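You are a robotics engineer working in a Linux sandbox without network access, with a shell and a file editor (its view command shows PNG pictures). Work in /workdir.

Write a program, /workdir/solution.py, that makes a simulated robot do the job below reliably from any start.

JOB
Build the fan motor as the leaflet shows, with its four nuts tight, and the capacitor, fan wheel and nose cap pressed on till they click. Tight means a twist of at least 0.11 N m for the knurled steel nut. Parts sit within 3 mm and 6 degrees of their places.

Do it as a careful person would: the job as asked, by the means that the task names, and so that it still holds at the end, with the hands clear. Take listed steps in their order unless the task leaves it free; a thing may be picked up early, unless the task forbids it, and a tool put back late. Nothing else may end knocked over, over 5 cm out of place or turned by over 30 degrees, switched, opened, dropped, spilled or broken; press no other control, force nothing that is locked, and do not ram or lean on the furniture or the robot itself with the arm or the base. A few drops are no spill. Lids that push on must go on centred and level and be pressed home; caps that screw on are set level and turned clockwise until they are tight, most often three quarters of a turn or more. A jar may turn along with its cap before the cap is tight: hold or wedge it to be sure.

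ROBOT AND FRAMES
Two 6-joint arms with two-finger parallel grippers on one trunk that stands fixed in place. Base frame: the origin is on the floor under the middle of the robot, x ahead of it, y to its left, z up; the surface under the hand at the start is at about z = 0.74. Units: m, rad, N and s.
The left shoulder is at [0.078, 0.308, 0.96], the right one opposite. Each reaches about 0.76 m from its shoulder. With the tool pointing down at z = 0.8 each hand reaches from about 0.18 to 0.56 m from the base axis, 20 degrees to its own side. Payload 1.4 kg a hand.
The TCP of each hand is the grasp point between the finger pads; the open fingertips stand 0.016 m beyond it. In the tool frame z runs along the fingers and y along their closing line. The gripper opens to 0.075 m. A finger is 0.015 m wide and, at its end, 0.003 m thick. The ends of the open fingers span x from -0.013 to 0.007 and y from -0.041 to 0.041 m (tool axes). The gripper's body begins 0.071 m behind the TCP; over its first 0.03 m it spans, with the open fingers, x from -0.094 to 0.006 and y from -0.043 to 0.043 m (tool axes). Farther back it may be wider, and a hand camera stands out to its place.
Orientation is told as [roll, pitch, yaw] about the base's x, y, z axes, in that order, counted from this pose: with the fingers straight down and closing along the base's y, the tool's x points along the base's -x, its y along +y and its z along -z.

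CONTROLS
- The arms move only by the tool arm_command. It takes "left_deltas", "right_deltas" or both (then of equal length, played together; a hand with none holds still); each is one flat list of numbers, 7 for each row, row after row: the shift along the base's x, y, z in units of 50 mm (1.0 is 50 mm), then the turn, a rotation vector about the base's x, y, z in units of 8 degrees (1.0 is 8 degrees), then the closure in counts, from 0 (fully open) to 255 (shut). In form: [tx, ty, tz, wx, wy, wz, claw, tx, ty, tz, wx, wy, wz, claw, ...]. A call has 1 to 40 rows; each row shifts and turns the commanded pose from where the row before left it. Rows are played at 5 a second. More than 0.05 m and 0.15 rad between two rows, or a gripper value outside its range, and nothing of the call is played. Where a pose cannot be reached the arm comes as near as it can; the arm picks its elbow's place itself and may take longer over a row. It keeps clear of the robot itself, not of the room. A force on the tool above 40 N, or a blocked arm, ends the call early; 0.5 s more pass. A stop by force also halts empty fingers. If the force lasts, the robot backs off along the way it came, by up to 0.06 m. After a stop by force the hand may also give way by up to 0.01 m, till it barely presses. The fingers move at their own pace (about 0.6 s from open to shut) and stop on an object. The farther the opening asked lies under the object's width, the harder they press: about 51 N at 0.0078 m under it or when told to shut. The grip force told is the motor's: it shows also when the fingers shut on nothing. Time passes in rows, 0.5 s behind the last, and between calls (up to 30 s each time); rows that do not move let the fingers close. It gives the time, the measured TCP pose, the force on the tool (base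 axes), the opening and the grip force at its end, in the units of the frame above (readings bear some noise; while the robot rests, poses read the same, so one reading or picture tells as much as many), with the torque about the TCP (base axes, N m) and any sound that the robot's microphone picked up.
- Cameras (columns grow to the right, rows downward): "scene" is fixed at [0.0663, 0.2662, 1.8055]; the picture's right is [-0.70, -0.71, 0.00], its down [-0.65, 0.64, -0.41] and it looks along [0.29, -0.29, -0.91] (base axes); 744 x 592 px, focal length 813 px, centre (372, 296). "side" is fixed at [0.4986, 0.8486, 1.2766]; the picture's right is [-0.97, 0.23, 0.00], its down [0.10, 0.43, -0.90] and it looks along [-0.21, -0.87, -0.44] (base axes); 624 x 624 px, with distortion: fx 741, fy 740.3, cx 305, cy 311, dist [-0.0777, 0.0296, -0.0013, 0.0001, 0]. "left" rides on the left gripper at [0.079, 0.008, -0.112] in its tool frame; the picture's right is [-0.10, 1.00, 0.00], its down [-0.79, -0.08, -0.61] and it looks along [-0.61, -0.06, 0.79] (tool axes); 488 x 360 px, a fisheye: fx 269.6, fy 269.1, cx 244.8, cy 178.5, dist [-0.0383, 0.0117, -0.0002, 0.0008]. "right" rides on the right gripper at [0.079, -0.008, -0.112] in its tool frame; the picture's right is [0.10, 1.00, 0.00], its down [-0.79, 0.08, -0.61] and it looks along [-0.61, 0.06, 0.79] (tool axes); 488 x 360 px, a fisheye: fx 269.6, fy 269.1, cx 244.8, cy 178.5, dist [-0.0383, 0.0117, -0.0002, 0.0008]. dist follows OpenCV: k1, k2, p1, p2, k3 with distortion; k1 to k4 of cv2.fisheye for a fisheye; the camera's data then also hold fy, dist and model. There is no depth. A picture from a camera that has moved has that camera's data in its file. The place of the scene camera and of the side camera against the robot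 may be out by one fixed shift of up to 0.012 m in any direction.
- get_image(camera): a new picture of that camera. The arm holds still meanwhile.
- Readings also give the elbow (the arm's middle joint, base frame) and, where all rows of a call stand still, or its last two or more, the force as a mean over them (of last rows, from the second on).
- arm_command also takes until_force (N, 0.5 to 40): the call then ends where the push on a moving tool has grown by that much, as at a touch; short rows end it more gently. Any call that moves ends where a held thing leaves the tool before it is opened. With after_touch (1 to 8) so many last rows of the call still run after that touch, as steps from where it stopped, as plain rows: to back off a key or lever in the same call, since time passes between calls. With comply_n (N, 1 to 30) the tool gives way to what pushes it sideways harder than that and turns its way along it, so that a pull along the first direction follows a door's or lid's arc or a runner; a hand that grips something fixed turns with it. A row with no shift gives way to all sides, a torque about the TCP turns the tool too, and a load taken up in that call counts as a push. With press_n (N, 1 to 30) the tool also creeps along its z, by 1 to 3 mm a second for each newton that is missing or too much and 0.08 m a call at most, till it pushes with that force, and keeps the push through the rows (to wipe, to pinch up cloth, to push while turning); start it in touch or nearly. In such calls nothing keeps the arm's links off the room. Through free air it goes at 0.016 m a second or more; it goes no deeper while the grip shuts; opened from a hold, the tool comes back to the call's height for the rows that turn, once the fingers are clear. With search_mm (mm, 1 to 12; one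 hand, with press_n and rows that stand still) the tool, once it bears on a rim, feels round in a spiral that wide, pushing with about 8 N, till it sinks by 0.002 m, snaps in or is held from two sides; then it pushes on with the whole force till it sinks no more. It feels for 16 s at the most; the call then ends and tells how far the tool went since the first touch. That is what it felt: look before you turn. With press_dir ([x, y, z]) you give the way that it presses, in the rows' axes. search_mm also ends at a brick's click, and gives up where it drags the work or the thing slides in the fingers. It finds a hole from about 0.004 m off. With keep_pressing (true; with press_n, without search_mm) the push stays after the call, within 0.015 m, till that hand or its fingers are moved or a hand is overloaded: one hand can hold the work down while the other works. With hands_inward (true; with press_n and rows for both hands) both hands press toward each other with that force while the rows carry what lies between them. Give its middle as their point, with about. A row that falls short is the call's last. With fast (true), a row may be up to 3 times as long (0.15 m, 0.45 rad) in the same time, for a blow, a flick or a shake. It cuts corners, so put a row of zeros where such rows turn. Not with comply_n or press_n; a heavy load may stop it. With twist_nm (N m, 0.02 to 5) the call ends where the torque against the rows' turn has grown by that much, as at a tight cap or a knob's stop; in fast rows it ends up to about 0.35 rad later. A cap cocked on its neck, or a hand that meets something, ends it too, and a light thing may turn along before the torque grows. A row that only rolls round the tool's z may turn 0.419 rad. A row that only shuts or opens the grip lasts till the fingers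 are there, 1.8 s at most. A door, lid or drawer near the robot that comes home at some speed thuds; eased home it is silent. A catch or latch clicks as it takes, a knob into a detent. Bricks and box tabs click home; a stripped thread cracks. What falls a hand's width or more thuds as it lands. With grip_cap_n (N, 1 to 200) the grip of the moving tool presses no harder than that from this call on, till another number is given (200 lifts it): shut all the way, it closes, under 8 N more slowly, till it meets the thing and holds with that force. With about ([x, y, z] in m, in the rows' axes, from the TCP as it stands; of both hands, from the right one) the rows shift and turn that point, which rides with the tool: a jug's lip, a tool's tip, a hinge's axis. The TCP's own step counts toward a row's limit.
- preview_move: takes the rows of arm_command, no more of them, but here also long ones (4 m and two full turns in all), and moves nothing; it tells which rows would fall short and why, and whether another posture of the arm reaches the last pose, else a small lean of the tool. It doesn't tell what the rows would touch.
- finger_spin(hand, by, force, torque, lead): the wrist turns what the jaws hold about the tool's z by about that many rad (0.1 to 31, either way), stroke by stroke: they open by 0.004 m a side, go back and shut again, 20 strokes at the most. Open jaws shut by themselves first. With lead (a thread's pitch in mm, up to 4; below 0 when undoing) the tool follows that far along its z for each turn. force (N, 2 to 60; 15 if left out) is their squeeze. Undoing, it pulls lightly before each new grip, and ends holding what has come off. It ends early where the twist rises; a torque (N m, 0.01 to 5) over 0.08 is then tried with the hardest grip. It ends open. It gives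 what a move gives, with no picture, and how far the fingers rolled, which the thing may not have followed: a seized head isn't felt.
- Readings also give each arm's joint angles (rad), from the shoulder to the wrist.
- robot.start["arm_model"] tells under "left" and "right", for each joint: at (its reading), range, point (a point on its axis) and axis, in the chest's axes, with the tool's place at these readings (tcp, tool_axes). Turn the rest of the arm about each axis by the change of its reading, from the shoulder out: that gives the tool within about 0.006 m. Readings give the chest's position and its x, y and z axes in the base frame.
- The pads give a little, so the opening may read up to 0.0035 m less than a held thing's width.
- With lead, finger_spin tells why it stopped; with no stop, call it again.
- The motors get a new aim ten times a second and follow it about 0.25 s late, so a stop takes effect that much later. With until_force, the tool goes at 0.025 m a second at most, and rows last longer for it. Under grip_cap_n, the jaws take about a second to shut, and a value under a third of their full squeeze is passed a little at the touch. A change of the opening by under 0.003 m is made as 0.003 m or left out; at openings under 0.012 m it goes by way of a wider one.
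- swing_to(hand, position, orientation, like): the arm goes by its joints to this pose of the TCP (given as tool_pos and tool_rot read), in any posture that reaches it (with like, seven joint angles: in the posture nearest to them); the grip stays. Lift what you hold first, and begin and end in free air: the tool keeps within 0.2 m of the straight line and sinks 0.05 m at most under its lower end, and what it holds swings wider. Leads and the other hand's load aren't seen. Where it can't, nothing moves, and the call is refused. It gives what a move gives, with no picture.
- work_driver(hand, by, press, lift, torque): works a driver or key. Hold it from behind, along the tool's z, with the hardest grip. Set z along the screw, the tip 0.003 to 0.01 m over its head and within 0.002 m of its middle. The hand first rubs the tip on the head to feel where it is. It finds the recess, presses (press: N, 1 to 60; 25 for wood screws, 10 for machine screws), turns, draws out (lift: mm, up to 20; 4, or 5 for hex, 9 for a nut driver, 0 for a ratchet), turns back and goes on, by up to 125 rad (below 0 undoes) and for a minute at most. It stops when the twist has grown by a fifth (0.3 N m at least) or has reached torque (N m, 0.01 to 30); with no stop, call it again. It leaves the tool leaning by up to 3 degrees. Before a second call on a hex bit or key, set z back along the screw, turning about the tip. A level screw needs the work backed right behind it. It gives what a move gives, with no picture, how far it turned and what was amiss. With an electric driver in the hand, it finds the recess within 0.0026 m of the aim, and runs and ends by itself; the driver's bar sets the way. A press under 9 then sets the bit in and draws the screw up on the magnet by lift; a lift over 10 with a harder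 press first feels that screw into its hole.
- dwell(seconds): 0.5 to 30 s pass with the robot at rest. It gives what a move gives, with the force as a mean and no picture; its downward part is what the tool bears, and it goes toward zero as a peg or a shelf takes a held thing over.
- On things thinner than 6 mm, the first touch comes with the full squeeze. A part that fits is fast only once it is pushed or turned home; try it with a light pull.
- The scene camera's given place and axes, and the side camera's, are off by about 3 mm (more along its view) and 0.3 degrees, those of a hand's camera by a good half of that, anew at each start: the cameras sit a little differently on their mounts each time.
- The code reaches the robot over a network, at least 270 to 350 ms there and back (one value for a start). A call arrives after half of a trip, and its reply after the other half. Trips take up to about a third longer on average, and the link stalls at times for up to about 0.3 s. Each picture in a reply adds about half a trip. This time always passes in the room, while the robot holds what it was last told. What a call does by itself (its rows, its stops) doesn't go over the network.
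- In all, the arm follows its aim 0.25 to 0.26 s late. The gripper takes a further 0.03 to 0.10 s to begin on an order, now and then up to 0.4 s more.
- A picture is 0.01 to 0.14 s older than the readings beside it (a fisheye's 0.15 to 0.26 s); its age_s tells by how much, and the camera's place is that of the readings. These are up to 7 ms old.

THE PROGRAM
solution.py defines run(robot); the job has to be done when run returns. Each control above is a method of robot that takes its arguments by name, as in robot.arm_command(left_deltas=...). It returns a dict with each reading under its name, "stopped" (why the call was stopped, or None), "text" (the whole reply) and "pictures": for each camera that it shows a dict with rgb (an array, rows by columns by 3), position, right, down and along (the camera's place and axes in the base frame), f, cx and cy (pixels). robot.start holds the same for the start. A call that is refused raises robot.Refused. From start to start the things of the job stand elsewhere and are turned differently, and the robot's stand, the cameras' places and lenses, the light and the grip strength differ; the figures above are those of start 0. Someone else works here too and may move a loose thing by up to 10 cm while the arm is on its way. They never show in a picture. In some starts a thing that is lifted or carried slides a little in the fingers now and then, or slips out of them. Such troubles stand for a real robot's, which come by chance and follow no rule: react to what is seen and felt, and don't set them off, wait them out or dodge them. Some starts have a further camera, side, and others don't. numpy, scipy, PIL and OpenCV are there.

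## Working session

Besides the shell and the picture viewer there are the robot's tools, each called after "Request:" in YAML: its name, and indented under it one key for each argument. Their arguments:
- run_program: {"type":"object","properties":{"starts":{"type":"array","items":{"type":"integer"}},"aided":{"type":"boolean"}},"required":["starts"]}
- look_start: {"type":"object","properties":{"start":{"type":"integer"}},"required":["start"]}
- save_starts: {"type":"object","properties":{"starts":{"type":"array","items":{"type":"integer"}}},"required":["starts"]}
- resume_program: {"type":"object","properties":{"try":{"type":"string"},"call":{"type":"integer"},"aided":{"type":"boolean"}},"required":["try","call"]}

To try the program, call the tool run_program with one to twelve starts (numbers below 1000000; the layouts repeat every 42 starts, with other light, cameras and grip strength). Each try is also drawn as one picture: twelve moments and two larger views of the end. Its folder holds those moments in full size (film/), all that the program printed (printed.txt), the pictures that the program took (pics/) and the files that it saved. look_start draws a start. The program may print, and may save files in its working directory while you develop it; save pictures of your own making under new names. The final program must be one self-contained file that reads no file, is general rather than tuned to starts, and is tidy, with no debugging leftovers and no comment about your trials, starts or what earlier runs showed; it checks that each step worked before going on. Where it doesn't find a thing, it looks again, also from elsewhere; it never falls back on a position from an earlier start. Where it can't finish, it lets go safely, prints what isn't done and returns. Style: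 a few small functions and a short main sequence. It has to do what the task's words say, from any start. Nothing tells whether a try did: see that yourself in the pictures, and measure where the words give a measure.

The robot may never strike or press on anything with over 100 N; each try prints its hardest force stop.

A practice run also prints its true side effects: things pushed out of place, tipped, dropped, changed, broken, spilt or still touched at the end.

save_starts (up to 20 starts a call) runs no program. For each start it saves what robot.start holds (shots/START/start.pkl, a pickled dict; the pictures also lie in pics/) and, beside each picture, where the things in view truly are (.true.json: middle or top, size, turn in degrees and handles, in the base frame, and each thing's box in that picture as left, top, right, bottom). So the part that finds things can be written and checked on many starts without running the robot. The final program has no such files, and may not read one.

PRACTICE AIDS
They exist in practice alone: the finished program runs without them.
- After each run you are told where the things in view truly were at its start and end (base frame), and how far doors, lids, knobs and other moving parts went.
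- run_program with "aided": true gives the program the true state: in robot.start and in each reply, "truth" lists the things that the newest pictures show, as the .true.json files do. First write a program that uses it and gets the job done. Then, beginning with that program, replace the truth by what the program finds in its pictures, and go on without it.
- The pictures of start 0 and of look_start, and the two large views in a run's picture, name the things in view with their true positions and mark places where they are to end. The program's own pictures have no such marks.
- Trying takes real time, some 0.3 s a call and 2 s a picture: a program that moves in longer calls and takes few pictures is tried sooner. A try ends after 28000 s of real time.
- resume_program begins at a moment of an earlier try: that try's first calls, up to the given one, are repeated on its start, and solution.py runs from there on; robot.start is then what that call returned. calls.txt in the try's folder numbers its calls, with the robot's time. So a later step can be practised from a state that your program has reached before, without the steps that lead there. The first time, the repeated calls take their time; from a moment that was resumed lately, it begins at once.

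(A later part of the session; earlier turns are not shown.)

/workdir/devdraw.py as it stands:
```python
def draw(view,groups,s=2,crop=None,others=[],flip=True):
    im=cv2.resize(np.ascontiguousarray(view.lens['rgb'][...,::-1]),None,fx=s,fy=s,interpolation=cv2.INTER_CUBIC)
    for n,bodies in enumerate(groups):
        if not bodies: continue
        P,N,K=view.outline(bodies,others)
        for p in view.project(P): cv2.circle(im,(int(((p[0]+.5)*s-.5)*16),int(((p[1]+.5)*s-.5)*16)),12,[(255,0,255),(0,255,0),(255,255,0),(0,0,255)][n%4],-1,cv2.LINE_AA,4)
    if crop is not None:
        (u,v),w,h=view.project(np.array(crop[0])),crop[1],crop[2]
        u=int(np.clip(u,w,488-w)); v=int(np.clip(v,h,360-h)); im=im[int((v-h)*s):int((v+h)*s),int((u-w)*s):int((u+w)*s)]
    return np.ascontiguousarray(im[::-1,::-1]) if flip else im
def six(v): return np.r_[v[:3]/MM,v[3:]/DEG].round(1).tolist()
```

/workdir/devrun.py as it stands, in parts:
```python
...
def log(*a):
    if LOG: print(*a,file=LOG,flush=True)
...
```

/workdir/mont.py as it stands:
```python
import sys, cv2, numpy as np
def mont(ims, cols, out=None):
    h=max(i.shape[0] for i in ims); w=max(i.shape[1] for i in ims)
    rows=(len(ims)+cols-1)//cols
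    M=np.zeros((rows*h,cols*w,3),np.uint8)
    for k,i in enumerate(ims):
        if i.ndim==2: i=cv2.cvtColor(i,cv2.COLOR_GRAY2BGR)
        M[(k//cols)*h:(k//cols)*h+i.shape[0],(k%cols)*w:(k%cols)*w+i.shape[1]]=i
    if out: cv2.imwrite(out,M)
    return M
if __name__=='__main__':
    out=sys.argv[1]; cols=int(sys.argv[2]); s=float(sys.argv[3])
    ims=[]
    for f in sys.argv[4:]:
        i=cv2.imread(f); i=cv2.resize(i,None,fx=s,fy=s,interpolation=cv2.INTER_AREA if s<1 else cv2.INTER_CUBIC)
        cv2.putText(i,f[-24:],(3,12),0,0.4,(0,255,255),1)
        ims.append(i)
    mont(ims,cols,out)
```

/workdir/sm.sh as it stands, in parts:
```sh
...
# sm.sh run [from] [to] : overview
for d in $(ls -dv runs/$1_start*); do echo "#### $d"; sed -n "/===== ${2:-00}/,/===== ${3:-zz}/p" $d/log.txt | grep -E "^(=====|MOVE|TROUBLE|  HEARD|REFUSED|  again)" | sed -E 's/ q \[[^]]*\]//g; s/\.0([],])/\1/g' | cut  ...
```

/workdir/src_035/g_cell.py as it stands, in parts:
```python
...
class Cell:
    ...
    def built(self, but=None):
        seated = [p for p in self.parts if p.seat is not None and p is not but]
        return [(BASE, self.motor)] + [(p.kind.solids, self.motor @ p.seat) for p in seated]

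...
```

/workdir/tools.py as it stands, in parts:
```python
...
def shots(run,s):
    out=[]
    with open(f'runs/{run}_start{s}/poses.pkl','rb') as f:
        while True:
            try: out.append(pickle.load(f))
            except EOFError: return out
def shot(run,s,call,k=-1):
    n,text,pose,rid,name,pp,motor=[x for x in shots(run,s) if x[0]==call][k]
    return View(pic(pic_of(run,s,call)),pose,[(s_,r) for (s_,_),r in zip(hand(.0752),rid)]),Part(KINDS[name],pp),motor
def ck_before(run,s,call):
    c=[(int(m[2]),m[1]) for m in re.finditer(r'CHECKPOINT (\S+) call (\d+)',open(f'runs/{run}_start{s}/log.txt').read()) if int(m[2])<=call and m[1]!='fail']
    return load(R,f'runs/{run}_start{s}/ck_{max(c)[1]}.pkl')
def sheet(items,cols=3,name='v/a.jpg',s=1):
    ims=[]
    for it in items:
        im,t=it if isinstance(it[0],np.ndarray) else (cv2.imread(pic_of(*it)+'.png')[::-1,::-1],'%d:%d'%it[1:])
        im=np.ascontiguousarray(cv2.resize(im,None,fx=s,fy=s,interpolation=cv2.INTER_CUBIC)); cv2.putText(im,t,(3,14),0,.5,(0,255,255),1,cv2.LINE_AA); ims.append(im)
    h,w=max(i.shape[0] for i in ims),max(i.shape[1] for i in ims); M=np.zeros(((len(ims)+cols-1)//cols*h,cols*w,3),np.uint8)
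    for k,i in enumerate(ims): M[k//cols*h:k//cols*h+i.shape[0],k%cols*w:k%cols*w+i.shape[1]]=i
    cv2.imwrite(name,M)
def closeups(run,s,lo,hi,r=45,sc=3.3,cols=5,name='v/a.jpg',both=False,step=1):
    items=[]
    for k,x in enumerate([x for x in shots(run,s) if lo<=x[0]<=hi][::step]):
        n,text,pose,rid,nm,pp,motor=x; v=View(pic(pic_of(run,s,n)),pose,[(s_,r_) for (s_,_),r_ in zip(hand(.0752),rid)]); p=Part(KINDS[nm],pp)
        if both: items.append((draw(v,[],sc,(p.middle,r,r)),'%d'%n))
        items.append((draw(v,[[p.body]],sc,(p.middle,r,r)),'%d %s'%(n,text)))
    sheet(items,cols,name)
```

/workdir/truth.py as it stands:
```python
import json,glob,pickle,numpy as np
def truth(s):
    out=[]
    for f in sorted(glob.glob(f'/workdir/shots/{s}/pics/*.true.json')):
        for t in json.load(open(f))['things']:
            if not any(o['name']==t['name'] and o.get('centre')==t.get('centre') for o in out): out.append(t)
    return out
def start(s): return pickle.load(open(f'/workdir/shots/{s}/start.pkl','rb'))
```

View /workdir/v/a.jpg

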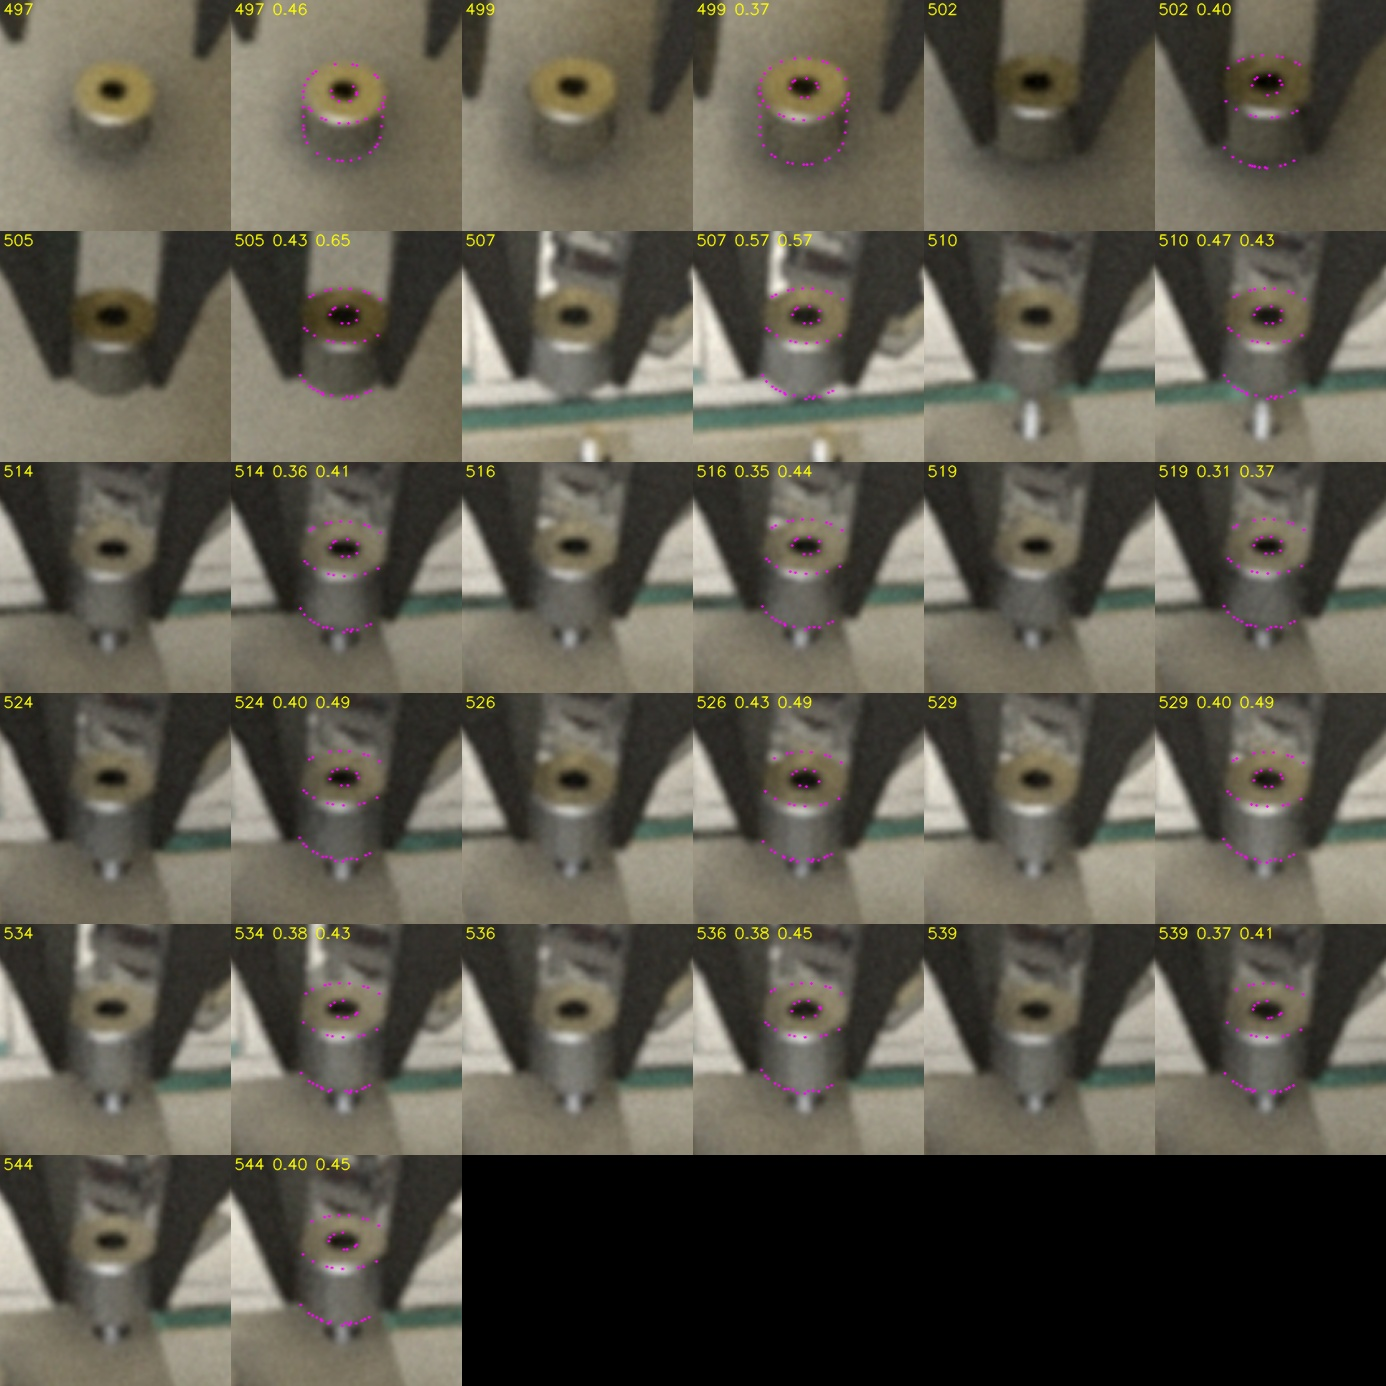

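```bash
cd /workdir && for s in 175 226; do echo "#### $s";  sed -n "/===== 12/,/===== 13/p" runs/035_start$s/log.txt | grep -E "^(MOVE|  arc|  stroke|TROUBLE|  nut|  seated)" | sed -E 's/\.0([],])/\1/g; s/ q \[[^]]*\]//g' | cut -c1-120 | awk '/stroke/{printf "%s:%s/%s ", $2,$4,$6; next} /seated/{printf "(q%s z%s) ",$3,$7; next} {print "\n" $0}'; done; echo; echo "#### 630";  sed -n "/===== 13/,/===== 15/p" runs/035_start630/log.txt | grep -E "^(MOVE|  arc|  stroke|TROUBLE|  nut|  seated)" | sed -E 's/\.0([],])/\1/g; s/ q \[[^]]*\]//g' | cut -c1-120 | awk '/stroke/{printf "%s:%s/%s ", $2,$4,$6; next} /seated/{printf "(q%s z%s) ",$3,$7; next} {print "\n" $0}'
```

```text
#### 175

MOVE seat 4.5 nut at [-101, -148, 8] tilt 0 yaw 0 right head 44 lean 20 -> right head 44 lean 19 

  nut down [-0.2, -0.5, 3.4, 0.2, -0.2, 0] [-4.2 -2.5 11.5]

  nut rubbed [0.4, 0.4, 4.2, 0.4, 0.4, -0.1] [ 1.8  0.1 12.6]
(q0.56 z4.4) 
  arc 11 left head 29 lean 25 left head -120 lean 25
(q0.55 z4.5) 0:4.45/0.08 1:4.45/0.04 2:4.45/0.04 (q0.49 z3.7) 3:3.70/0.05 4:3.70/0.09 5:3.70/0.06 (q0.46 z3.0) 6:3.03/0.02 7:3.03/0.04 8:3.03/0.04 (q0.48 z1.9) 9:1.87/-0.02 10:1.87/0.0 11:1.87/0.07 (q0.46 z1.0) 12:0.99/0.09 13:0.99/0.06 14:0.99/0.16 (q0.50 z0.2) 15:0.21/0.11 16:0.21/0.13 17:0.21/0.07 (q0.51 z0.1) 18:0.06/0.06 19:0.06/0.04 20:0.06/0.14 
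TROUBLE a nut does not get tight call 568

  arc 11 left head 29 lean 25 left head -120 lean 25
(q0.47 z-0.3) 0:-0.26/0.11 1:-0.26/0.17 2:-0.26/0.17 (q0.45 z0.0) 3:0.00/0.18 4:0.00/0.25 5:0.00/0.27 #### 226

MOVE seat 4.4 nut at [-93, -156, 8] tilt 0 yaw 0 right head 44 lean 25 -> right head 29 lean 25 

  nut down [0.7, 0.4, 3.1, 0.1, -0.1, -0.1] [-1.9 -0.8  8.5]

  nut rubbed [1.6, 1.1, 3.6, 0.5, 0, -0.2] [-1.1  0.1 10. ]

  nut down [0.2, -0.1, 4.8, 0.3, 0, -0] [-2.6 -0.6 14.7]

  nut rubbed [0.9, 0.2, 3.9, 0, -0.2, -0] [1.  0.5 8. ]
(q0.46 z4.3) 
  arc 11 left head 29 lean 25 left head -120 lean 25
(q0.46 z4.2) 0:4.21/0.1 1:4.21/0.08 2:4.21/0.08 (q0.47 z3.4) 3:3.42/0.07 4:3.42/0.12 5:3.42/0.03 (q0.52 z2.5) 6:2.53/0.05 7:2.53/0.08 8:2.53/0.11 (q0.50 z1.3) 9:1.31/0.08 10:1.31/0.06 11:1.31/0.08 (q0.51 z0.5) 12:0.46/0.13 13:0.46/0.04 14:0.46/0.4 (q0.51 z-0.3) 15:-0.28/0.01 16:-0.28/0.0 17:-0.28/-0.03 (q0.48 z-0.2) 18:-0.17/0.03 19:-0.17/0.03 20:-0.17/0.06 
TROUBLE a nut does not get tight call 592

  arc 11 left head 29 lean 25 left head -120 lean 25
(q0.48 z-0.5) 0:-0.50/0.02 1:-0.50/0.02 2:-0.50/0.01 (q0.49 z0.0) 3:0.00/0.04 4:0.00/-0.04 5:0.00/0.02 (q0.49 z0.2) 6:0.24/0.04 7:0.24/0.05 8:0.24/0.04 (q0.51 z-0.2) 9:-0.18/0.07 10:-0.18/0.04 11:-0.18/0.04 (q0.52 z0.2) 12:0.25/0.03 13:0.25/0.03 14:0.25/0.02 (q0.47 z0.1) 15:0.13/0.05 16:0.13/0.03 17:0.13/0.01 (q0.46 z0.2) 18:0.23/0.03 19:0.23/0.03 20:0.23/0.02 
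TROUBLE a nut does not get tight call 655

  arc 11 left head 29 lean 25 left head -120 lean 25
(q0.46 z-0.1) 0:-0.08/0.01 1:-0.08/0.04 2:-0.08/0.06 (q0.50 z0.0) 3:0.00/0.0 4:0.00/0.05 5:0.00/0.03 (q0.55 z0.2) 6:0.21/0.05 7:0.21/0.24 8:0.21/0.48 
#### 630

MOVE mat 31.5 nut at [-100, -182, 5] tilt 179 yaw 0 right head 29 lean 35 -> right head 90 lean -35 nut at [-150, -160, 

TROUBLE the nut lies the other way round call 566

MOVE seat 3.8 nut at [-102, -182, 8] tilt 0 yaw 0 right head 15 lean 20 -> right head 74 lean 19 

  nut down [-0.4, 0.4, 5.1, 0.1, -0.1, 0.3] [5.9 4.5 6.4]

  nut rubbed [0.5, 0.5, 4.2, 2.2, -0.5, 0.1] [4.9 3.3 9.2]
(q0.57 z4.8) 
  arc 9 left head -15 lean 25 left head -135 lean 25
(q0.57 z4.8) 0:4.83/0.05 1:4.83/0.09 2:4.83/0.04 (q0.55 z4.4) 3:4.39/0.02 4:4.39/0.07 5:4.39/0.04 (q0.54 z3.5) 6:3.54/0.03 7:3.54/0.06 8:3.54/0.01 (q0.49 z2.8) 9:2.83/0.02 10:2.83/0.08 11:2.83/0.05 (q0.51 z2.0) 12:1.96/0.06 13:1.96/0.05 14:1.96/0.05 (q0.51 z1.1) 15:1.14/0.1 16:1.14/0.02 17:1.14/0.1 (q0.47 z0.5) 18:0.51/0.03 19:0.51/0.04 20:0.51/0.06 (q0.53 z0.5) 21:0.49/0.0 22:0.49/0.08 23:0.49/0.15 (q0.56 z1.8) 
TROUBLE the arm does not get there call 670

  arc 9 left head -15 lean 25 left head -135 lean 25
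(q0.51 z0.4) 0:0.38/0.18 1:0.38/0.18 2:0.38/0.16 (q0.46 z0.3) 3:0.31/0.19 4:0.31/0.2 5:0.31/0.26 (q0.47 z0.4) 6:0.37/0.21 
MOVE mat 31.8 nut at [-94, -313, 6] tilt 179 yaw 0 right head -14 lean 35 -> right head 90 lean -35 nut at [-150, -160, 

TROUBLE the nut lies the other way round call 705

MOVE seat 3.9 nut at [-95, -313, 8] tilt 0 yaw 0 right head 0 lean 20 -> right head 74 lean 19 

  nut down [-0.8, 0.1, 4.2, -0, -0.1, 0] [-5.  -5.2  6.6]

  nut rubbed [0.1, 0.2, 4.6, 0.3, 0.1, -0.3] [ 2.7  1.4 11. ]
(q0.50 z4.7) 
  arc 11 right head 119 lean 25 right head -30 lean 25
(q0.52 z4.9) 0:4.86/0.11 1:4.86/0.07 2:4.86/0.1 (q0.50 z3.9) 3:3.91/0.1 4:3.91/0.1 5:3.91/0.05 (q0.54 z3.2) 6:3.25/0.05 7:3.25/0.04 8:3.25/0.04 (q0.52 z2.1) 9:2.08/0.11 10:2.08/0.09 11:2.08/0.04 (q0.51 z1.1) 12:1.15/0.02 13:1.15/0.05 14:1.15/0.17 (q0.44 z0.2) 15:0.22/0.07 16:0.22/0.05 17:0.22/0.09 (q0.51 z0.3) 18:0.30/0.1 19:0.30/0.11 20:0.30/0.13 
TROUBLE a nut does not get tight call 795

  arc 11 right head 119 lean 25 right head -30 lean 25
(q0.48 z0.4) 0:0.44/0.13 1:0.44/0.11 2:0.44/0.15 (q0.49 z0.2) 3:0.22/0.17 4:0.22/0.23 5:0.22/0.21 (q0.50 z0.4) 6:0.41/0.23 7:0.41/0.22 8:0.41/0.19 (q0.51 z0.2) 9:0.23/0.24 10:0.23/0.25 11:0.23/0.26 
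```

```bash
cd /workdir && cat > nl.sh <<'E'
#!/bin/bash
# nl.sh run start from to : nut log
sed -n "/===== $3/,/===== $4/p" runs/$1_start$2/log.txt | grep -E "^(=====|MOVE|  arc|  stroke|TROUBLE|  nut|  seated|  again|  HEARD)" | sed -E 's/\.0([],])/\1/g; s/ q \[[^]]*\]//g' | cut -c1-130 | awk '/stroke/{printf "%s:%s ", $2,$6; next} /seated/{printf "(q%s z%s) ",$3,$7; next} {printf "\n%s",$0}'; echo
E
chmod +x nl.sh; ./nl.sh 035 175 13 14; ./nl.sh 035 451 12 13 | head -14; ./nl.sh 035 292 11 12; ./nl.sh 035 186 12 13 | head -12; ./nl.sh 035 403 11 13 | cut -c1-250 | head -60
```

```text
===== 13nut
MOVE seat 3.8 nut at [-98, -312, 8] tilt 0 yaw 0 right head -44 lean 15 -> right head 74 lean 15 
  nut down [-0.4, 0.2, 4.3, -0.1, -0, 0.1] [ 4.2  1.  10.1]
  nut rubbed [0, -0.4, 4.8, 0.5, 0.1, -0.3] [2.9 1.6 9.4](q0.56 z4.5) 
  arc 11 right head 103 lean 0 right head -46 lean 0(q0.35 z4.1) 0:0.05 1:0.08 2:0.11 (q0.46 z4.6) 3:0.05 4:0.07 5:0.03 (q0.50 z3.7) 6:0.03 7:0.05 8:0.09 (q0.43 z2.7) 9:0.06 10:0.08 11:0.07 (q0.50 z1.8) 12:0.06 13:0.09 14:0.28 (q0.47 z0.5) 15:0.09 16:0.08 17:0.42 (q0.39 z-0.1) 18:0.13 19:0.18 
TROUBLE the right arm stopped in row 12 (right hand): the held thing left the tool; the commanded pose is now the measured one cal
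  arc 11 right head 103 lean 0 right head -46 lean 0(q0.48 z0.6) 0:0.08 1:0.05 2:0.15 (q0.43 z0.2) 3:0.16 4:-0.01 5:0.19 (q0.40 z0.2) 6:0.16 7:0.14 8:0.16 (q0.47 z0.4) 9:0.08 10:0.04 
TROUBLE the right arm stopped in row 13 (right hand): the held thing left the tool; the commanded pose is now the measured one cal
  arc 11 right head 104 lean 0 right head -45 lean 0(q0.45 z1.1) 0:0.1 1:0.1 2:0.15 (q0.47 z-0.2) 3:0.07 
TROUBLE a nut came off its stud call 747
  again nut at [48, -184, 8] tilt 89 yaw 82 q 0.31
MOVE mat 26.3 nut at [48, -184, 8] tilt 89 yaw 82 right head -7 lean 20 -> right head 89 lean 19 nut at [-110, -0, 8] tilt 90 yaw 
TROUBLE the nut is not where it was call 759
  again nut at [49, -157, 7] tilt 90 yaw 91 q 0.30
MOVE mat 16.9 nut at [49, -157, 7] tilt 90 yaw 91 right head 1 lean 35 -> right head -30 lean -35 nut at [-150, -160, 9] tilt 20 y
TROUBLE the nut is not where it was call 768
===== 14nut

===== 12nut
  again nut at [-135, -304, 8] tilt 0 yaw 0 q 0.52
MOVE seat 3.8 nut at [-135, -304, 8] tilt 0 yaw 0 right head -15 lean 25 -> right head 35 lean 25 
  nut down [-0.1, 0.1, 5.4, 0.2, -0.1, -0.1] [0.3 0.2 9.1]
  nut rubbed [0.1, 2.8, 5.3, 0.9, 0.1, 0.4] [0.7 1.3 7. ]
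  nut down [1.8, -0.9, 6, -0.1, -0.2, 0.1] [-7.3 -3.8  9.1]
  nut rubbed [1.7, 0.9, 5.8, 0.3, -0.4, 0.1] [ 1.7 -1.1 10.3]
  nut down [0.4, 0.6, 5.9, 0.1, -0.2, 0.1] [ 1.6 -0.7 10.7]
  nut rubbed [2.8, 1.9, 5.9, 0.5, -0.5, -0] [ 0.2 -0.4 10.8]
  nut down [-0.1, 0.9, 5.4, 0.1, -0.1, 0] [-8.  -3.1  7.3]
  nut rubbed [1.8, 1.4, 5.7, 0.3, -0.2, -0] [ 1.2  0.4 11.7]
  nut down [0.8, -0.8, 5.3, 0.2, -0.5, -0.2] [ 0.7  0.4 11.7]
  nut rubbed [1.5, 1.4, 5.6, 0.5, -0.5, -0.1] [ 0.3 -0.5 11.1]

===== 11nut
MOVE seat 4.3 nut at [-178, -102, 8] tilt 0 yaw 0 right head 59 lean 15 -> right head -14 lean 14 
  nut down [-0.1, 0, 4.2, -0, 0.1, 0.1] [ 3.8  2.  10. ]
  nut rubbed [0.6, 0.1, 4.7, 0.4, -0, -0.2] [ 3.   1.9 10.5](q0.51 z4.5) 
  arc 10 right head 45 lean 0 right head -89 lean 0(q0.33 z3.8) 0:0.03 1:0.07 2:0.02 (q0.33 z3.6) 3:0.08 4:0.09 5:0.05 (q0.36 z2.5) 6:0.02 7:0.05 8:0.01 (q0.38 z1.6) 9:0.18 10:0.05 11:0.1 (q0.35 z0.5) 12:0.08 13:0.1 14:0.06 (q0.40 z-0.1) 15:0.13 16:0.09 17:0.43 (q0.31 z-1.4) 18:0.17 19:0.18 
TROUBLE the right arm stopped in row 8 (right hand): the held thing left the tool; the commanded pose is now the measured one call
  arc 9 right head 44 lean 0 right head -75 lean 0(q0.39 z-0.6) 0:0.17 1:0.21 2:0.22 (q0.37 z-0.9) 3:0.2 4:0.17 5:0.15 (q0.41 z-0.8) 6:0.17 7:0.13 8:0.21 (q0.37 z-0.6) 9:0.2 10:0.17 11:0.18 (q0.37 z-0.5) 12:0.18 13:0.23 14:0.18 (q0.40 z-0.5) 15:0.15 16:0.18 17:0.18 (q0.43 z-0.4) 18:0.44 19:0.44 
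===== 12nut

===== 12nut
MOVE seat 4.4 nut at [-84, -165, 8] tilt 0 yaw 0 right head 45 lean 25 -> right head 44 lean 25 
  nut down [0.8, 0.1, 3.1, 0.2, -0.2, -0.2] [ 1.5  0.  10.2]
  nut rubbed [1.5, 1.1, 3.6, 0.5, -0.3, -0.3] [ 0.9 -0.2 12.1]
  nut down [0.9, 0.8, 3.5, 0.1, -0.1, 0.1] [2.2 3.4 3.1]
  nut rubbed [1.2, 0.9, 3.8, 0.3, -0.1, 0.4] [0.7 0.3 4.8]
  nut down [0.3, -0, 3.3, 0.2, -0.1, -0.1] [0.1 0.7 4.2]
  nut rubbed [1.6, 1.3, 3, -1.9, 2.2, 0.4] [-0.5 -0.5  4. ]
  nut down [-4.1, -1.6, 6.1, 0.1, 1, 0.1] [-8.4 -8.3 25.1]
  nut rubbed [-2.9, -0.1, 7.3, -0.1, 1.8, -0.1] [-6.4 -6.3 21.9]
  nut down [-2.2, -2.6, 4.9, -0.4, 0.6, -0] [-9.6 -7.1 25.2]

===== 11nut
MOVE seat 3.1 nut at [-206, -356, -3] tilt 0 yaw 0 right head 0 lean 25 -> right head 75 lean 24 
  nut down [-0.7, 1, 6.5, 0.5, -0.2, 0.1] [-7.1 -3.1  4.6]
  nut rubbed [0.4, 1.4, 8.1, 0.8, -0.1, 0] [5.1 1.2 8.9]
  nut down [-0.4, 1.3, 5.9, 0.5, -0.4, 0.1] [5.7 0.6 8.2]
  nut rubbed [0.9, 0.7, 7.7, 0.9, -0.5, -0.2] [6.  0.1 7.5]
  nut down [-0.9, 0.5, 5.4, 0.4, 0.2, 0] [ 0.6 -0.9  9.5]
  nut rubbed [0.6, 2.4, 7.2, 0.8, 0, -0.5] [ 4.7 -0.7 10.8]
  nut down [-0.2, -0.3, 4.6, -0, 0.1, -0] [1.9 1.2 5.7]
  nut rubbed [-0.2, 0.1, 4.5, -3.7, 1.3, -0.2] [4.6 0.9 6.7](q0.49 z4.2) 
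  arc 6 right head 90 lean 25 right head 15 lean 25(q0.42 z4.8) 0:0.08 1:0.03 2:0.1 (q0.52 z3.8) 3:0.03 4:0.08 5:0.05 (q0.51 z3.3) 6:0.02 7:0.11 8:0.06 (q0.56 z2.9) 9:0.06 10:0.07 11:0.07 (q0.49 z2.5) 12:0.06 13:0.07 14:0.07 (q0.52 z1.8) 15:0.09 16:0
===== 12nut
MOVE seat 4.1 nut at [-149, -393, 8] tilt 0 yaw 0 right head -29 lean 25 -> right head 29 lean 25 
  nut down [0.4, 0.5, 6.6, 0.2, -0.3, 0.1] [-8.8 -5.2 11.8]
  nut rubbed [3.9, 1.4, 5.8, 0.8, -0.6, 0] [ 2.3  1.8 10. ]
  nut down [-0.2, 0.1, 6.7, 0.2, -0.1, 0.1] [ 0.2  0.6 14. ]
  nut rubbed [1.6, -0.4, 7.9, 0.2, -0.5, -0.1] [ 0.1 -0.6 13.3]
  nut down [0.9, 0.2, 6.4, 0.1, -0.4, 0] [ 0.4 -0.2 12.6]
  nut rubbed [5, 2.8, 2.7, 0.3, -0.8, -0.2] [0.2 0.  2.2]
  nut down [-0.1, -0.3, 6.8, -0, -0.2, -0] [ 0.3  0.7 14. ]
  nut rubbed [2.5, 0.9, 8.1, 0.6, -0.4, 0.1] [ 0.3 -0.2 12.4]
  nut down [0.5, -1.4, 6.6, 0.1, -0.2, -0.1] [-1.7 -0.1 16.1]
  nut rubbed [2.5, 1.1, 7.9, 0.8, -0.5, -0.1] [-0.3 -0.3 14.5]
  nut down [-0.2, 0.5, 6.4, 0.3, -0.1, 0.1] [-0.2 -1.4 15. ]
  nut rubbed [2.8, -0, 7.9, 0.4, -0.5, -0.1] [ 0.5 -0.6 13.8]
  nut down [-1.7, -1.2, 4.8, -0.3, 0.3, -0.2] [-6.8 -4.6 11.3]
  nut rubbed [-2.2, -1.9, 6.1, 0.1, 0.5, -0.5] [-0.1  0.9 11.7]
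  nut down [1.4, 1.3, 4.3, 0.2, -0.7, 0.2] [2.3 1.  9.5]
  nut rubbed [5.3, 3.1, 1.9, 0.4, -0.8, 0.1] [4.8 2.9 4.7]
TROUBLE a nut does not go on its stud call 706
  again nut at [-151, -393, 8] tilt 0 yaw 0 q 0.51
MOVE seat 4.1 nut at [-151, -393, 8] tilt 0 yaw 0 right head -29 lean 25 -> right head 29 lean 25 
  nut down [2, 1, 4.4, 0.4, -0.6, -0] [2.3 0.9 9.5]
  nut rubbed [4.5, 1.5, 2.4, 0.8, -0.8, 0.1] [5.5 3.6 4.7]
  nut down [-0.3, 0.1, 6.7, -0.1, -0.4, 0.1] [-3.4 -1.2 15.3]
  nut rubbed [1.7, 0.3, 8.3, 0.2, -1, 0] [ 1.3 -0.3 13.9]
  nut down [1.6, 0.3, 4.9, 0.2, -0.4, -0.2] [ 2.   2.4 10.4]
  nut rubbed [4.3, 2.6, 2.2, 1, -0.4, -0.2] [5.2 2.6 6. ]
  nut down [0.1, 0.5, 6.9, 0, -0.2, -0.1] [-0.7 -0.3 13.1]
  nut rubbed [3.5, 1.6, 5.8, 0.5, -0.7, -0.1] [ 0.7  0.3 10.3]
  nut down [0.2, 0.2, 6.5, 0.3, -0.5, 0.1] [-6.6 -4.2 13.4]
  nut rubbed [3.5, 2.7, 5.3, 0.7, -1, 0.1] [ 0.9  0.4 11.2]
  nut down [0.2, 0.4, 6.1, 0.2, -0.4, 0.1] [-1.8 -1.1 13.6]
  nut rubbed [3.9, 1, 5.7, 0.6, -0.6, 0] [2.1 0.6 9.7]
  nut down [0.1, -0.5, 6.7, 0.2, -0.1, -0.1] [ 0.1 -0.6 16.1]
  nut rubbed [1.1, -0, 8.2, 0, -0.9, -0] [-0.3 -0.3 14.5]
  nut down [0.9, 0.1, 4.7, 0.1, -0.3, -0.1] [-3.9 -1.4  9.3]
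  nut rubbed [3.7, 2.9, 2.3, 0.7, -0.4, -0] [1.1 0.6 4.7]
TROUBLE a nut does not go on its stud call 803
  again nut at [-153, -395, 8] tilt 0 yaw 0 q 0.50
MOVE seat 4.2 nut at [-153, -395, 8] tilt 0 yaw 0 right head -14 lean 25 -> right head 29 lean 25 
  nut down [2.1, -0.4, 5.6, 0.3, -0.5, -0] [3.2 1.5 9.7]
  nut rubbed [4.1, 0.5, 2.8, 0.7, -0.4, 0] [2.1 0.1 4.9]
  nut down [0.9, -0, 7.2, 0.2, -0.7, -0.1] [-1.5 -0.6 14.8]
  nut rubbed [3.8, 0.9, 2.8, 0.3, -1, -0.3] [5.4 3.4 5.6]
  nut down [-0.9, -0.6, 7, -0.1, 0.1, 0.1] [-0.1 -0.1 16.2]
  nut rubbed [2.4, 1.4, 6.2, 0.1, -0.6, 0] [ 2.9  2.5 10.2]
  nut down [-0, -0.3, 7.2, 0, -0.1, 0.1] [-2.6 -1.1 15.9]
  nut rubbed [2.7, 1.7, 6.2, 0.7, -0.5, 0.1] [ 1.7  0.6 10.6]
```

```bash
cd /workdir && python3 -c "
from dev import *
closeups('035',403,625,672,r=35,sc=3.3,cols=6,both=True)"; sed -n "/===== 12/,/TROUBLE/p" runs/035_start403/log.txt | grep -vE "^(   cross)" | sed -E 's/\.0([],])/\1/g' | cut -c1-150 | head -44
```

```text
===== 12nut
MOVE seat 4.1 nut at [-149, -393, 8] tilt 0 yaw 0 right head -29 lean 25 q [-0.4, 0.4, 0.7, -0, -0.1, 0.1] -> right head 29 lean 25 q [0.5, 0.8, -0.3,
   look q 0.35 n 143 [-0.3, 0.5, 0.4, -0.2, 0.1, 0.5]
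  refit nut q 0.46 n 52 [-0.9, -0.7, -0, -0, -0, -0.1]
  ends nut 0.39 13.9 | 0.34 13.0
   settle [0.6, -0.3, -0.1] lead [ 0.   0.2 -0.1 -0.2  0.1 -0.3]
   look q 0.35 n 150 [-0.3, 0.2, 0.7, 0.2, -0.1, 0.1]
  refit nut q 0.46 n 57 [-0.4, 0, -0, -0, 0, 0.1]
  ends nut 0.39 14.9 | 0.30 10.2
   settle [-0.3, -0, 0.4] lead [-0.   0.2 -0.  -0.2  0.2 -0.3]
  gap 13.7 force 57.9
   look q 0.40 n 135 [-0.3, 0.7, 0.6, 0.4, 0, 0.2]
  refit nut q 0.52 n 38 [0.2, -0.1, 0.4, 1.4, 2.4, -0]
  hold off plan [-0, -0, -0.9, 0, 2.7, 0.1]
   look q 0.30 n 171 [0, -0.4, 0.6, -0.1, 0, 0.2]
  watch firm 0.53 n 36 [0, -0, 0.1, 0.1, 0.1, -0] slid 0.51 [1.4, -0.9, -1, 0.8, 1.3, 0]
   look q 0.39 n 1222 [-0.7, -1.1, -1, 0, 0.2, -0.3]
   motor q 0.40 n 893 [-0.1, -0, -0, 0, 0, -0.3] [0.3, 0.4, -0, 0, -0, -0.4]
  watch firm 0.60 n 37 [-0, -0, -0.2, 0, 0, -0] slid 0.66 [0.9, 0.4, -1, -0.8, 1.4, 0.3]
   settle [-0.6, 0.5, -1.3] lead [-0.1  0.3 -0.2 -0.1  0.3 -0.2]
   look q 0.39 n 1233 [0.4, -0.7, -0.1, -0, 0, -0.2]
   motor q 0.41 n 941 [-0, -0.1, -0, 0, 0, -0.1] [0.2, 0.4, -0, 0, -0, -0.7]
  watch firm 0.53 n 39 [0, -0, -0.1, -0, 0.1, 0] slid 0.57 [1.5, 0.8, -1.2, -0.9, 1.6, -0]
   settle [0.2, -0.3, -1] lead [-0.1  0.2  0.2 -0.4  0.1  0.1]
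  hover [0. 0.] [-0.2, 0.3, 9, 0.1, 0.1, 0.2]
  nut down [0.4, 0.5, 6.6, 0.2, -0.3, 0.1] [-8.8 -5.2 11.8]
   look q 0.40 n 1245 [-1, 0.5, -1.2, -0.1, 0.2, 0]
   motor q 0.40 n 957 [-0.1, -0.1, -0, 0, 0, -0] [0.1, 0.3, -0, 0, -0, -0.7]
  watch firm 0.51 n 37 [-0, -0.1, -0.3, -0, 0, 0] slid 0.51 [0.9, 0.4, -1.1, -0.7, 1.2, 0.1]
  nut rubbed [3.9, 1.4, 5.8, 0.8, -0.6, 0] [ 2.3  1.8 10. ]
   look q 0.39 n 1237 [0.8, -0, 1.5, 0.1, -0.1, 0]
   motor q 0.40 n 942 [0.1, -0, 0, 0, 0, -0] [0, 0.2, -0, 0, -0, -0.8]
  watch firm 0.52 n 38 [0, -0, -0.1, -0.1, 0.1, 0] slid 0.60 [0.3, 0.2, -0.5, -0.9, 1.6, 0.2]
   settle [0.2, 0.5, -0.1] lead [ 0.   0.2  0.2 -0.5 -0.2  0. ]
   look q 0.40 n 1253 [-0.9, 0.4, -0.8, -0.1, 0.1, 0]
   motor q 0.40 n 949 [-0.1, -0.1, -0, 0, 0, -0] [0.2, 0.2, -0, 0, -0, -0.8]
  watch firm 0.51 n 39 [0, -0, -0, -0.1, 0.1, -0] slid 0.57 [1.1, 0.7, -0.8, -0.6, 1.1, 0.3]
   settle [-0, 0.5, -0.4] lead [ 0.1  0.3  0.2 -0.5 -0.3  0.1]
  hover [-1.  0.] [0, -0.4, 8.4, 0.1, 0.1, -0]
  nut down [-0.2, 0.1, 6.7, 0.2, -0.1, 0.1] [ 0.2  0.6 14. ]
   look q 0.39 n 1255 [-1, 0.8, -1.9, -0.1, 0.2, 0.1]
   motor q 0.40 n 948 [-0.2, -0, -0, 0, 0, 0.1] [0.1, 0.2, -0, 0, -0, -0.8]
  watch firm 0.49 n 40 [0, -0, -0, -0.1, 0.2, -0] slid 0.56 [0.5, 0.3, -0.5, -1, 1.9, 0.2]
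  nut rubbed [1.6, -0.4, 7.9, 0.2, -0.5, -0.1] [ 0.1 -0.6 13.3]
```

View /workdir/v/a.jpg

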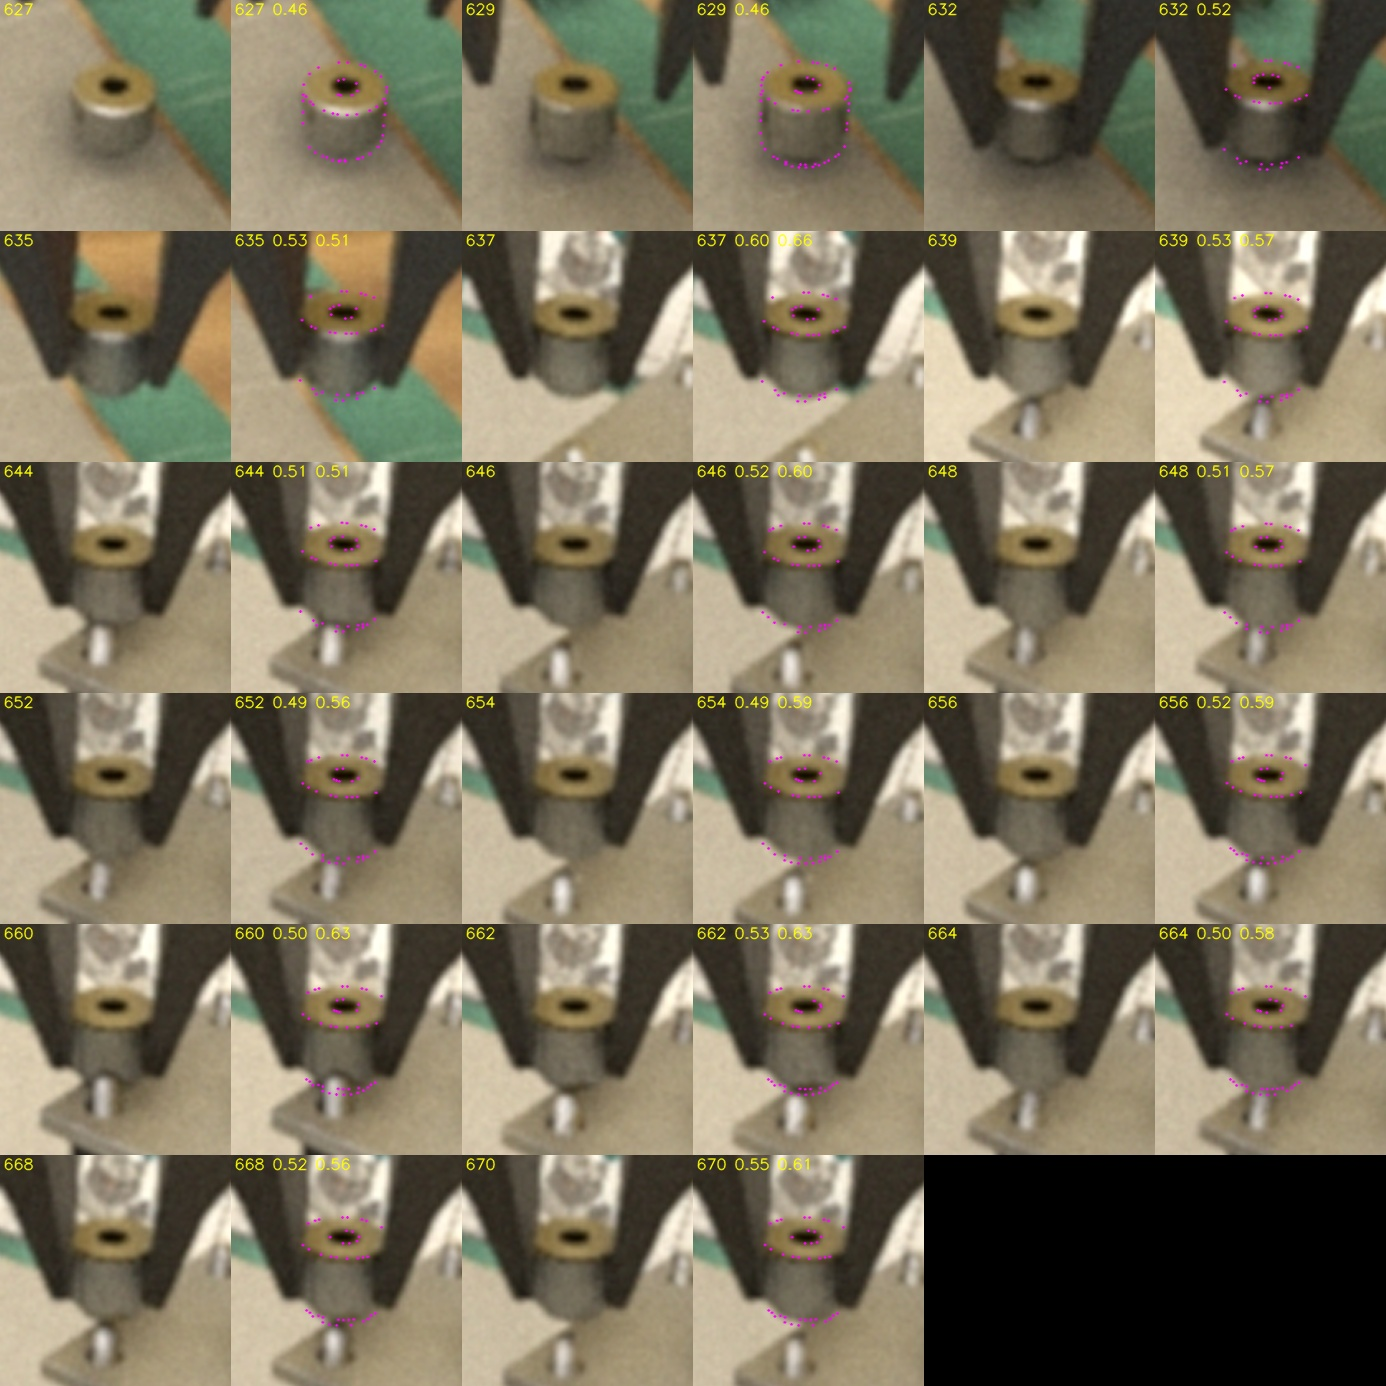

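```bash
cd /workdir && python3 -c "
from dev import *
items=[]
for s,c in (403,637),(403,639),(403,648),(403,670),(451,510),(186,995):
    c=min(x[0] for x in shots('035',s) if x[0]>=c)
    v,p,m=shot('035',s,c); cell=ck_before('035',s,c); cell.motor=m
    items.append((draw(v,[cell.built(),[p.body]],3.5,(p.middle-Z*.015,100,65),[p.body]),'%d %d'%(s,c)))
sheet(items,2)
"
```

```text
(no output)
```

View /workdir/v/a.jpg

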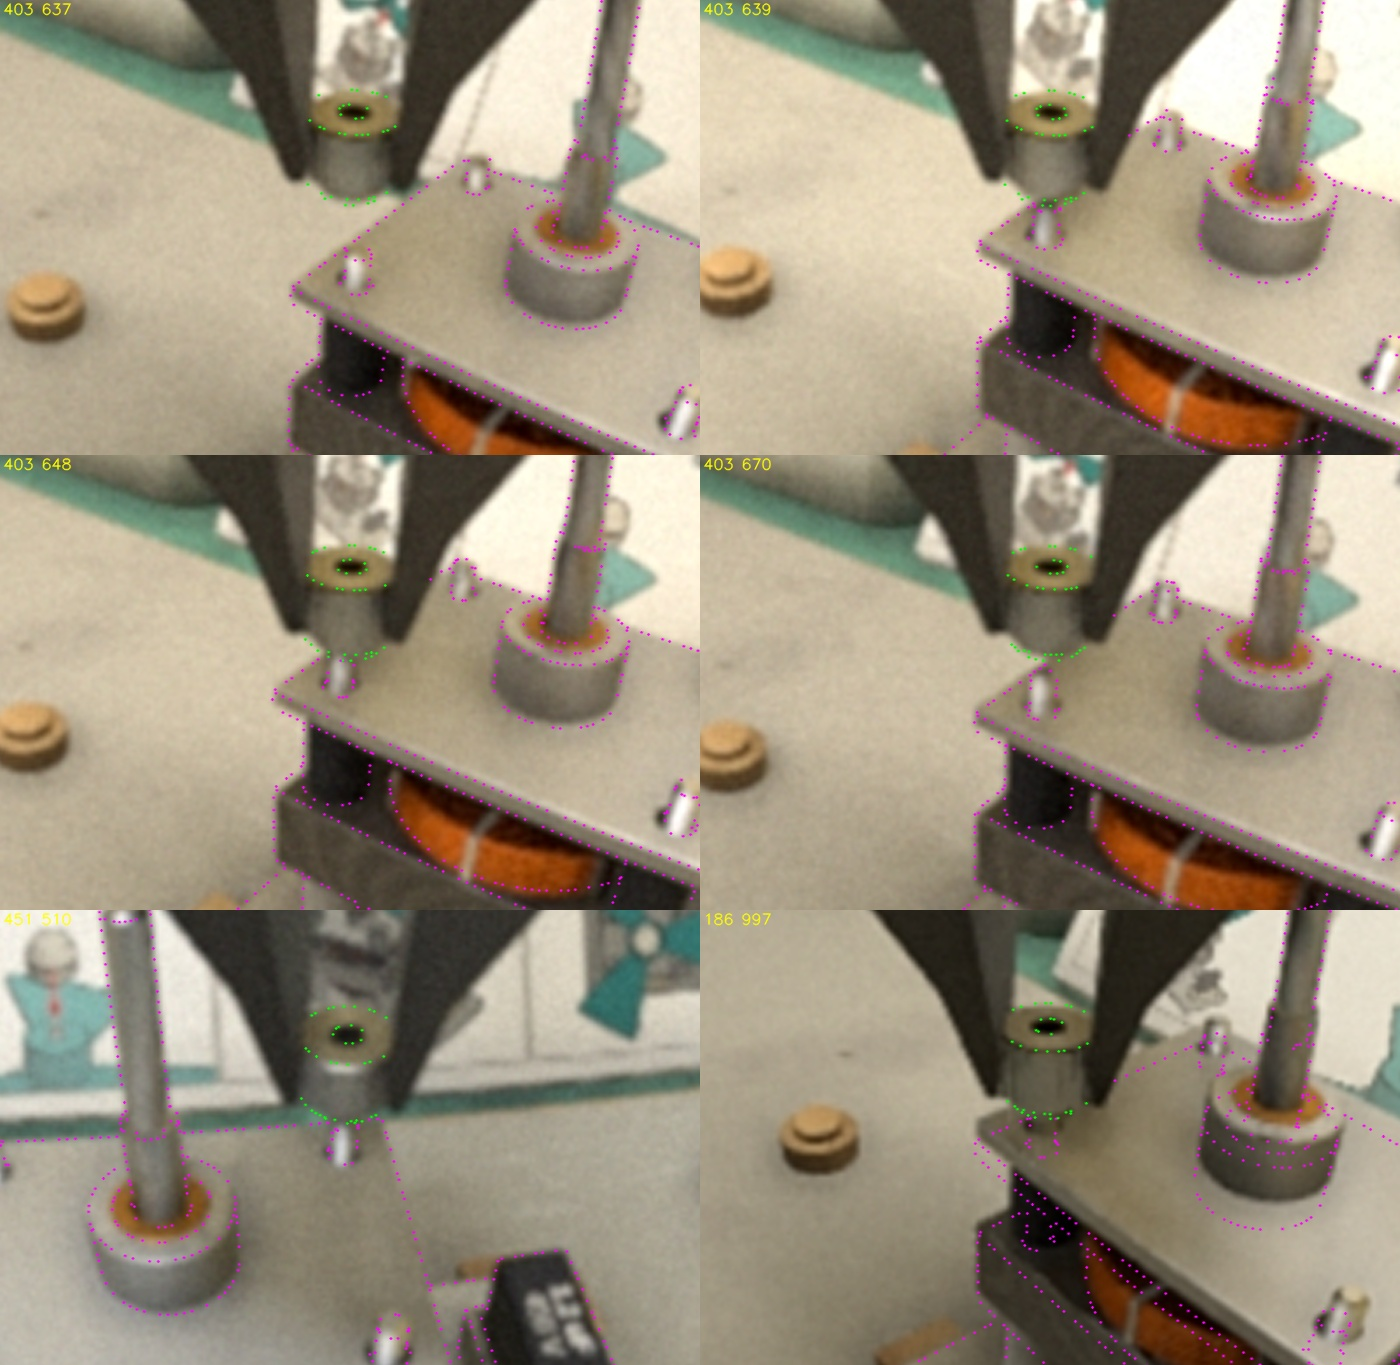

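```bash
cd /workdir && python3 -c "
from dev import *
items=[]
for s,cs in (156,(191,220,300,357)),(292,(304,)),(337,(225,)),(186,(297,)),(175,(928,945,1042,1088)),(403,(1261,1302,1393)),(451,(1584,1605,1730)),(292,(84,)):
  for c in cs:
    c=max(x[0] for x in shots('035',s) if x[0]<=c)
    v,p,m=shot('035',s,c); t=[x[1] for x in shots('035',s) if x[0]==c][-1]
    items+=[(draw(v,[],2.3,(p.middle,50,50)),'%d %d'%(s,c)),(draw(v,[[p.body]],2.3,(p.middle,50,50)),t)]
sheet(items,6)
"
```

```text
(no output)
```

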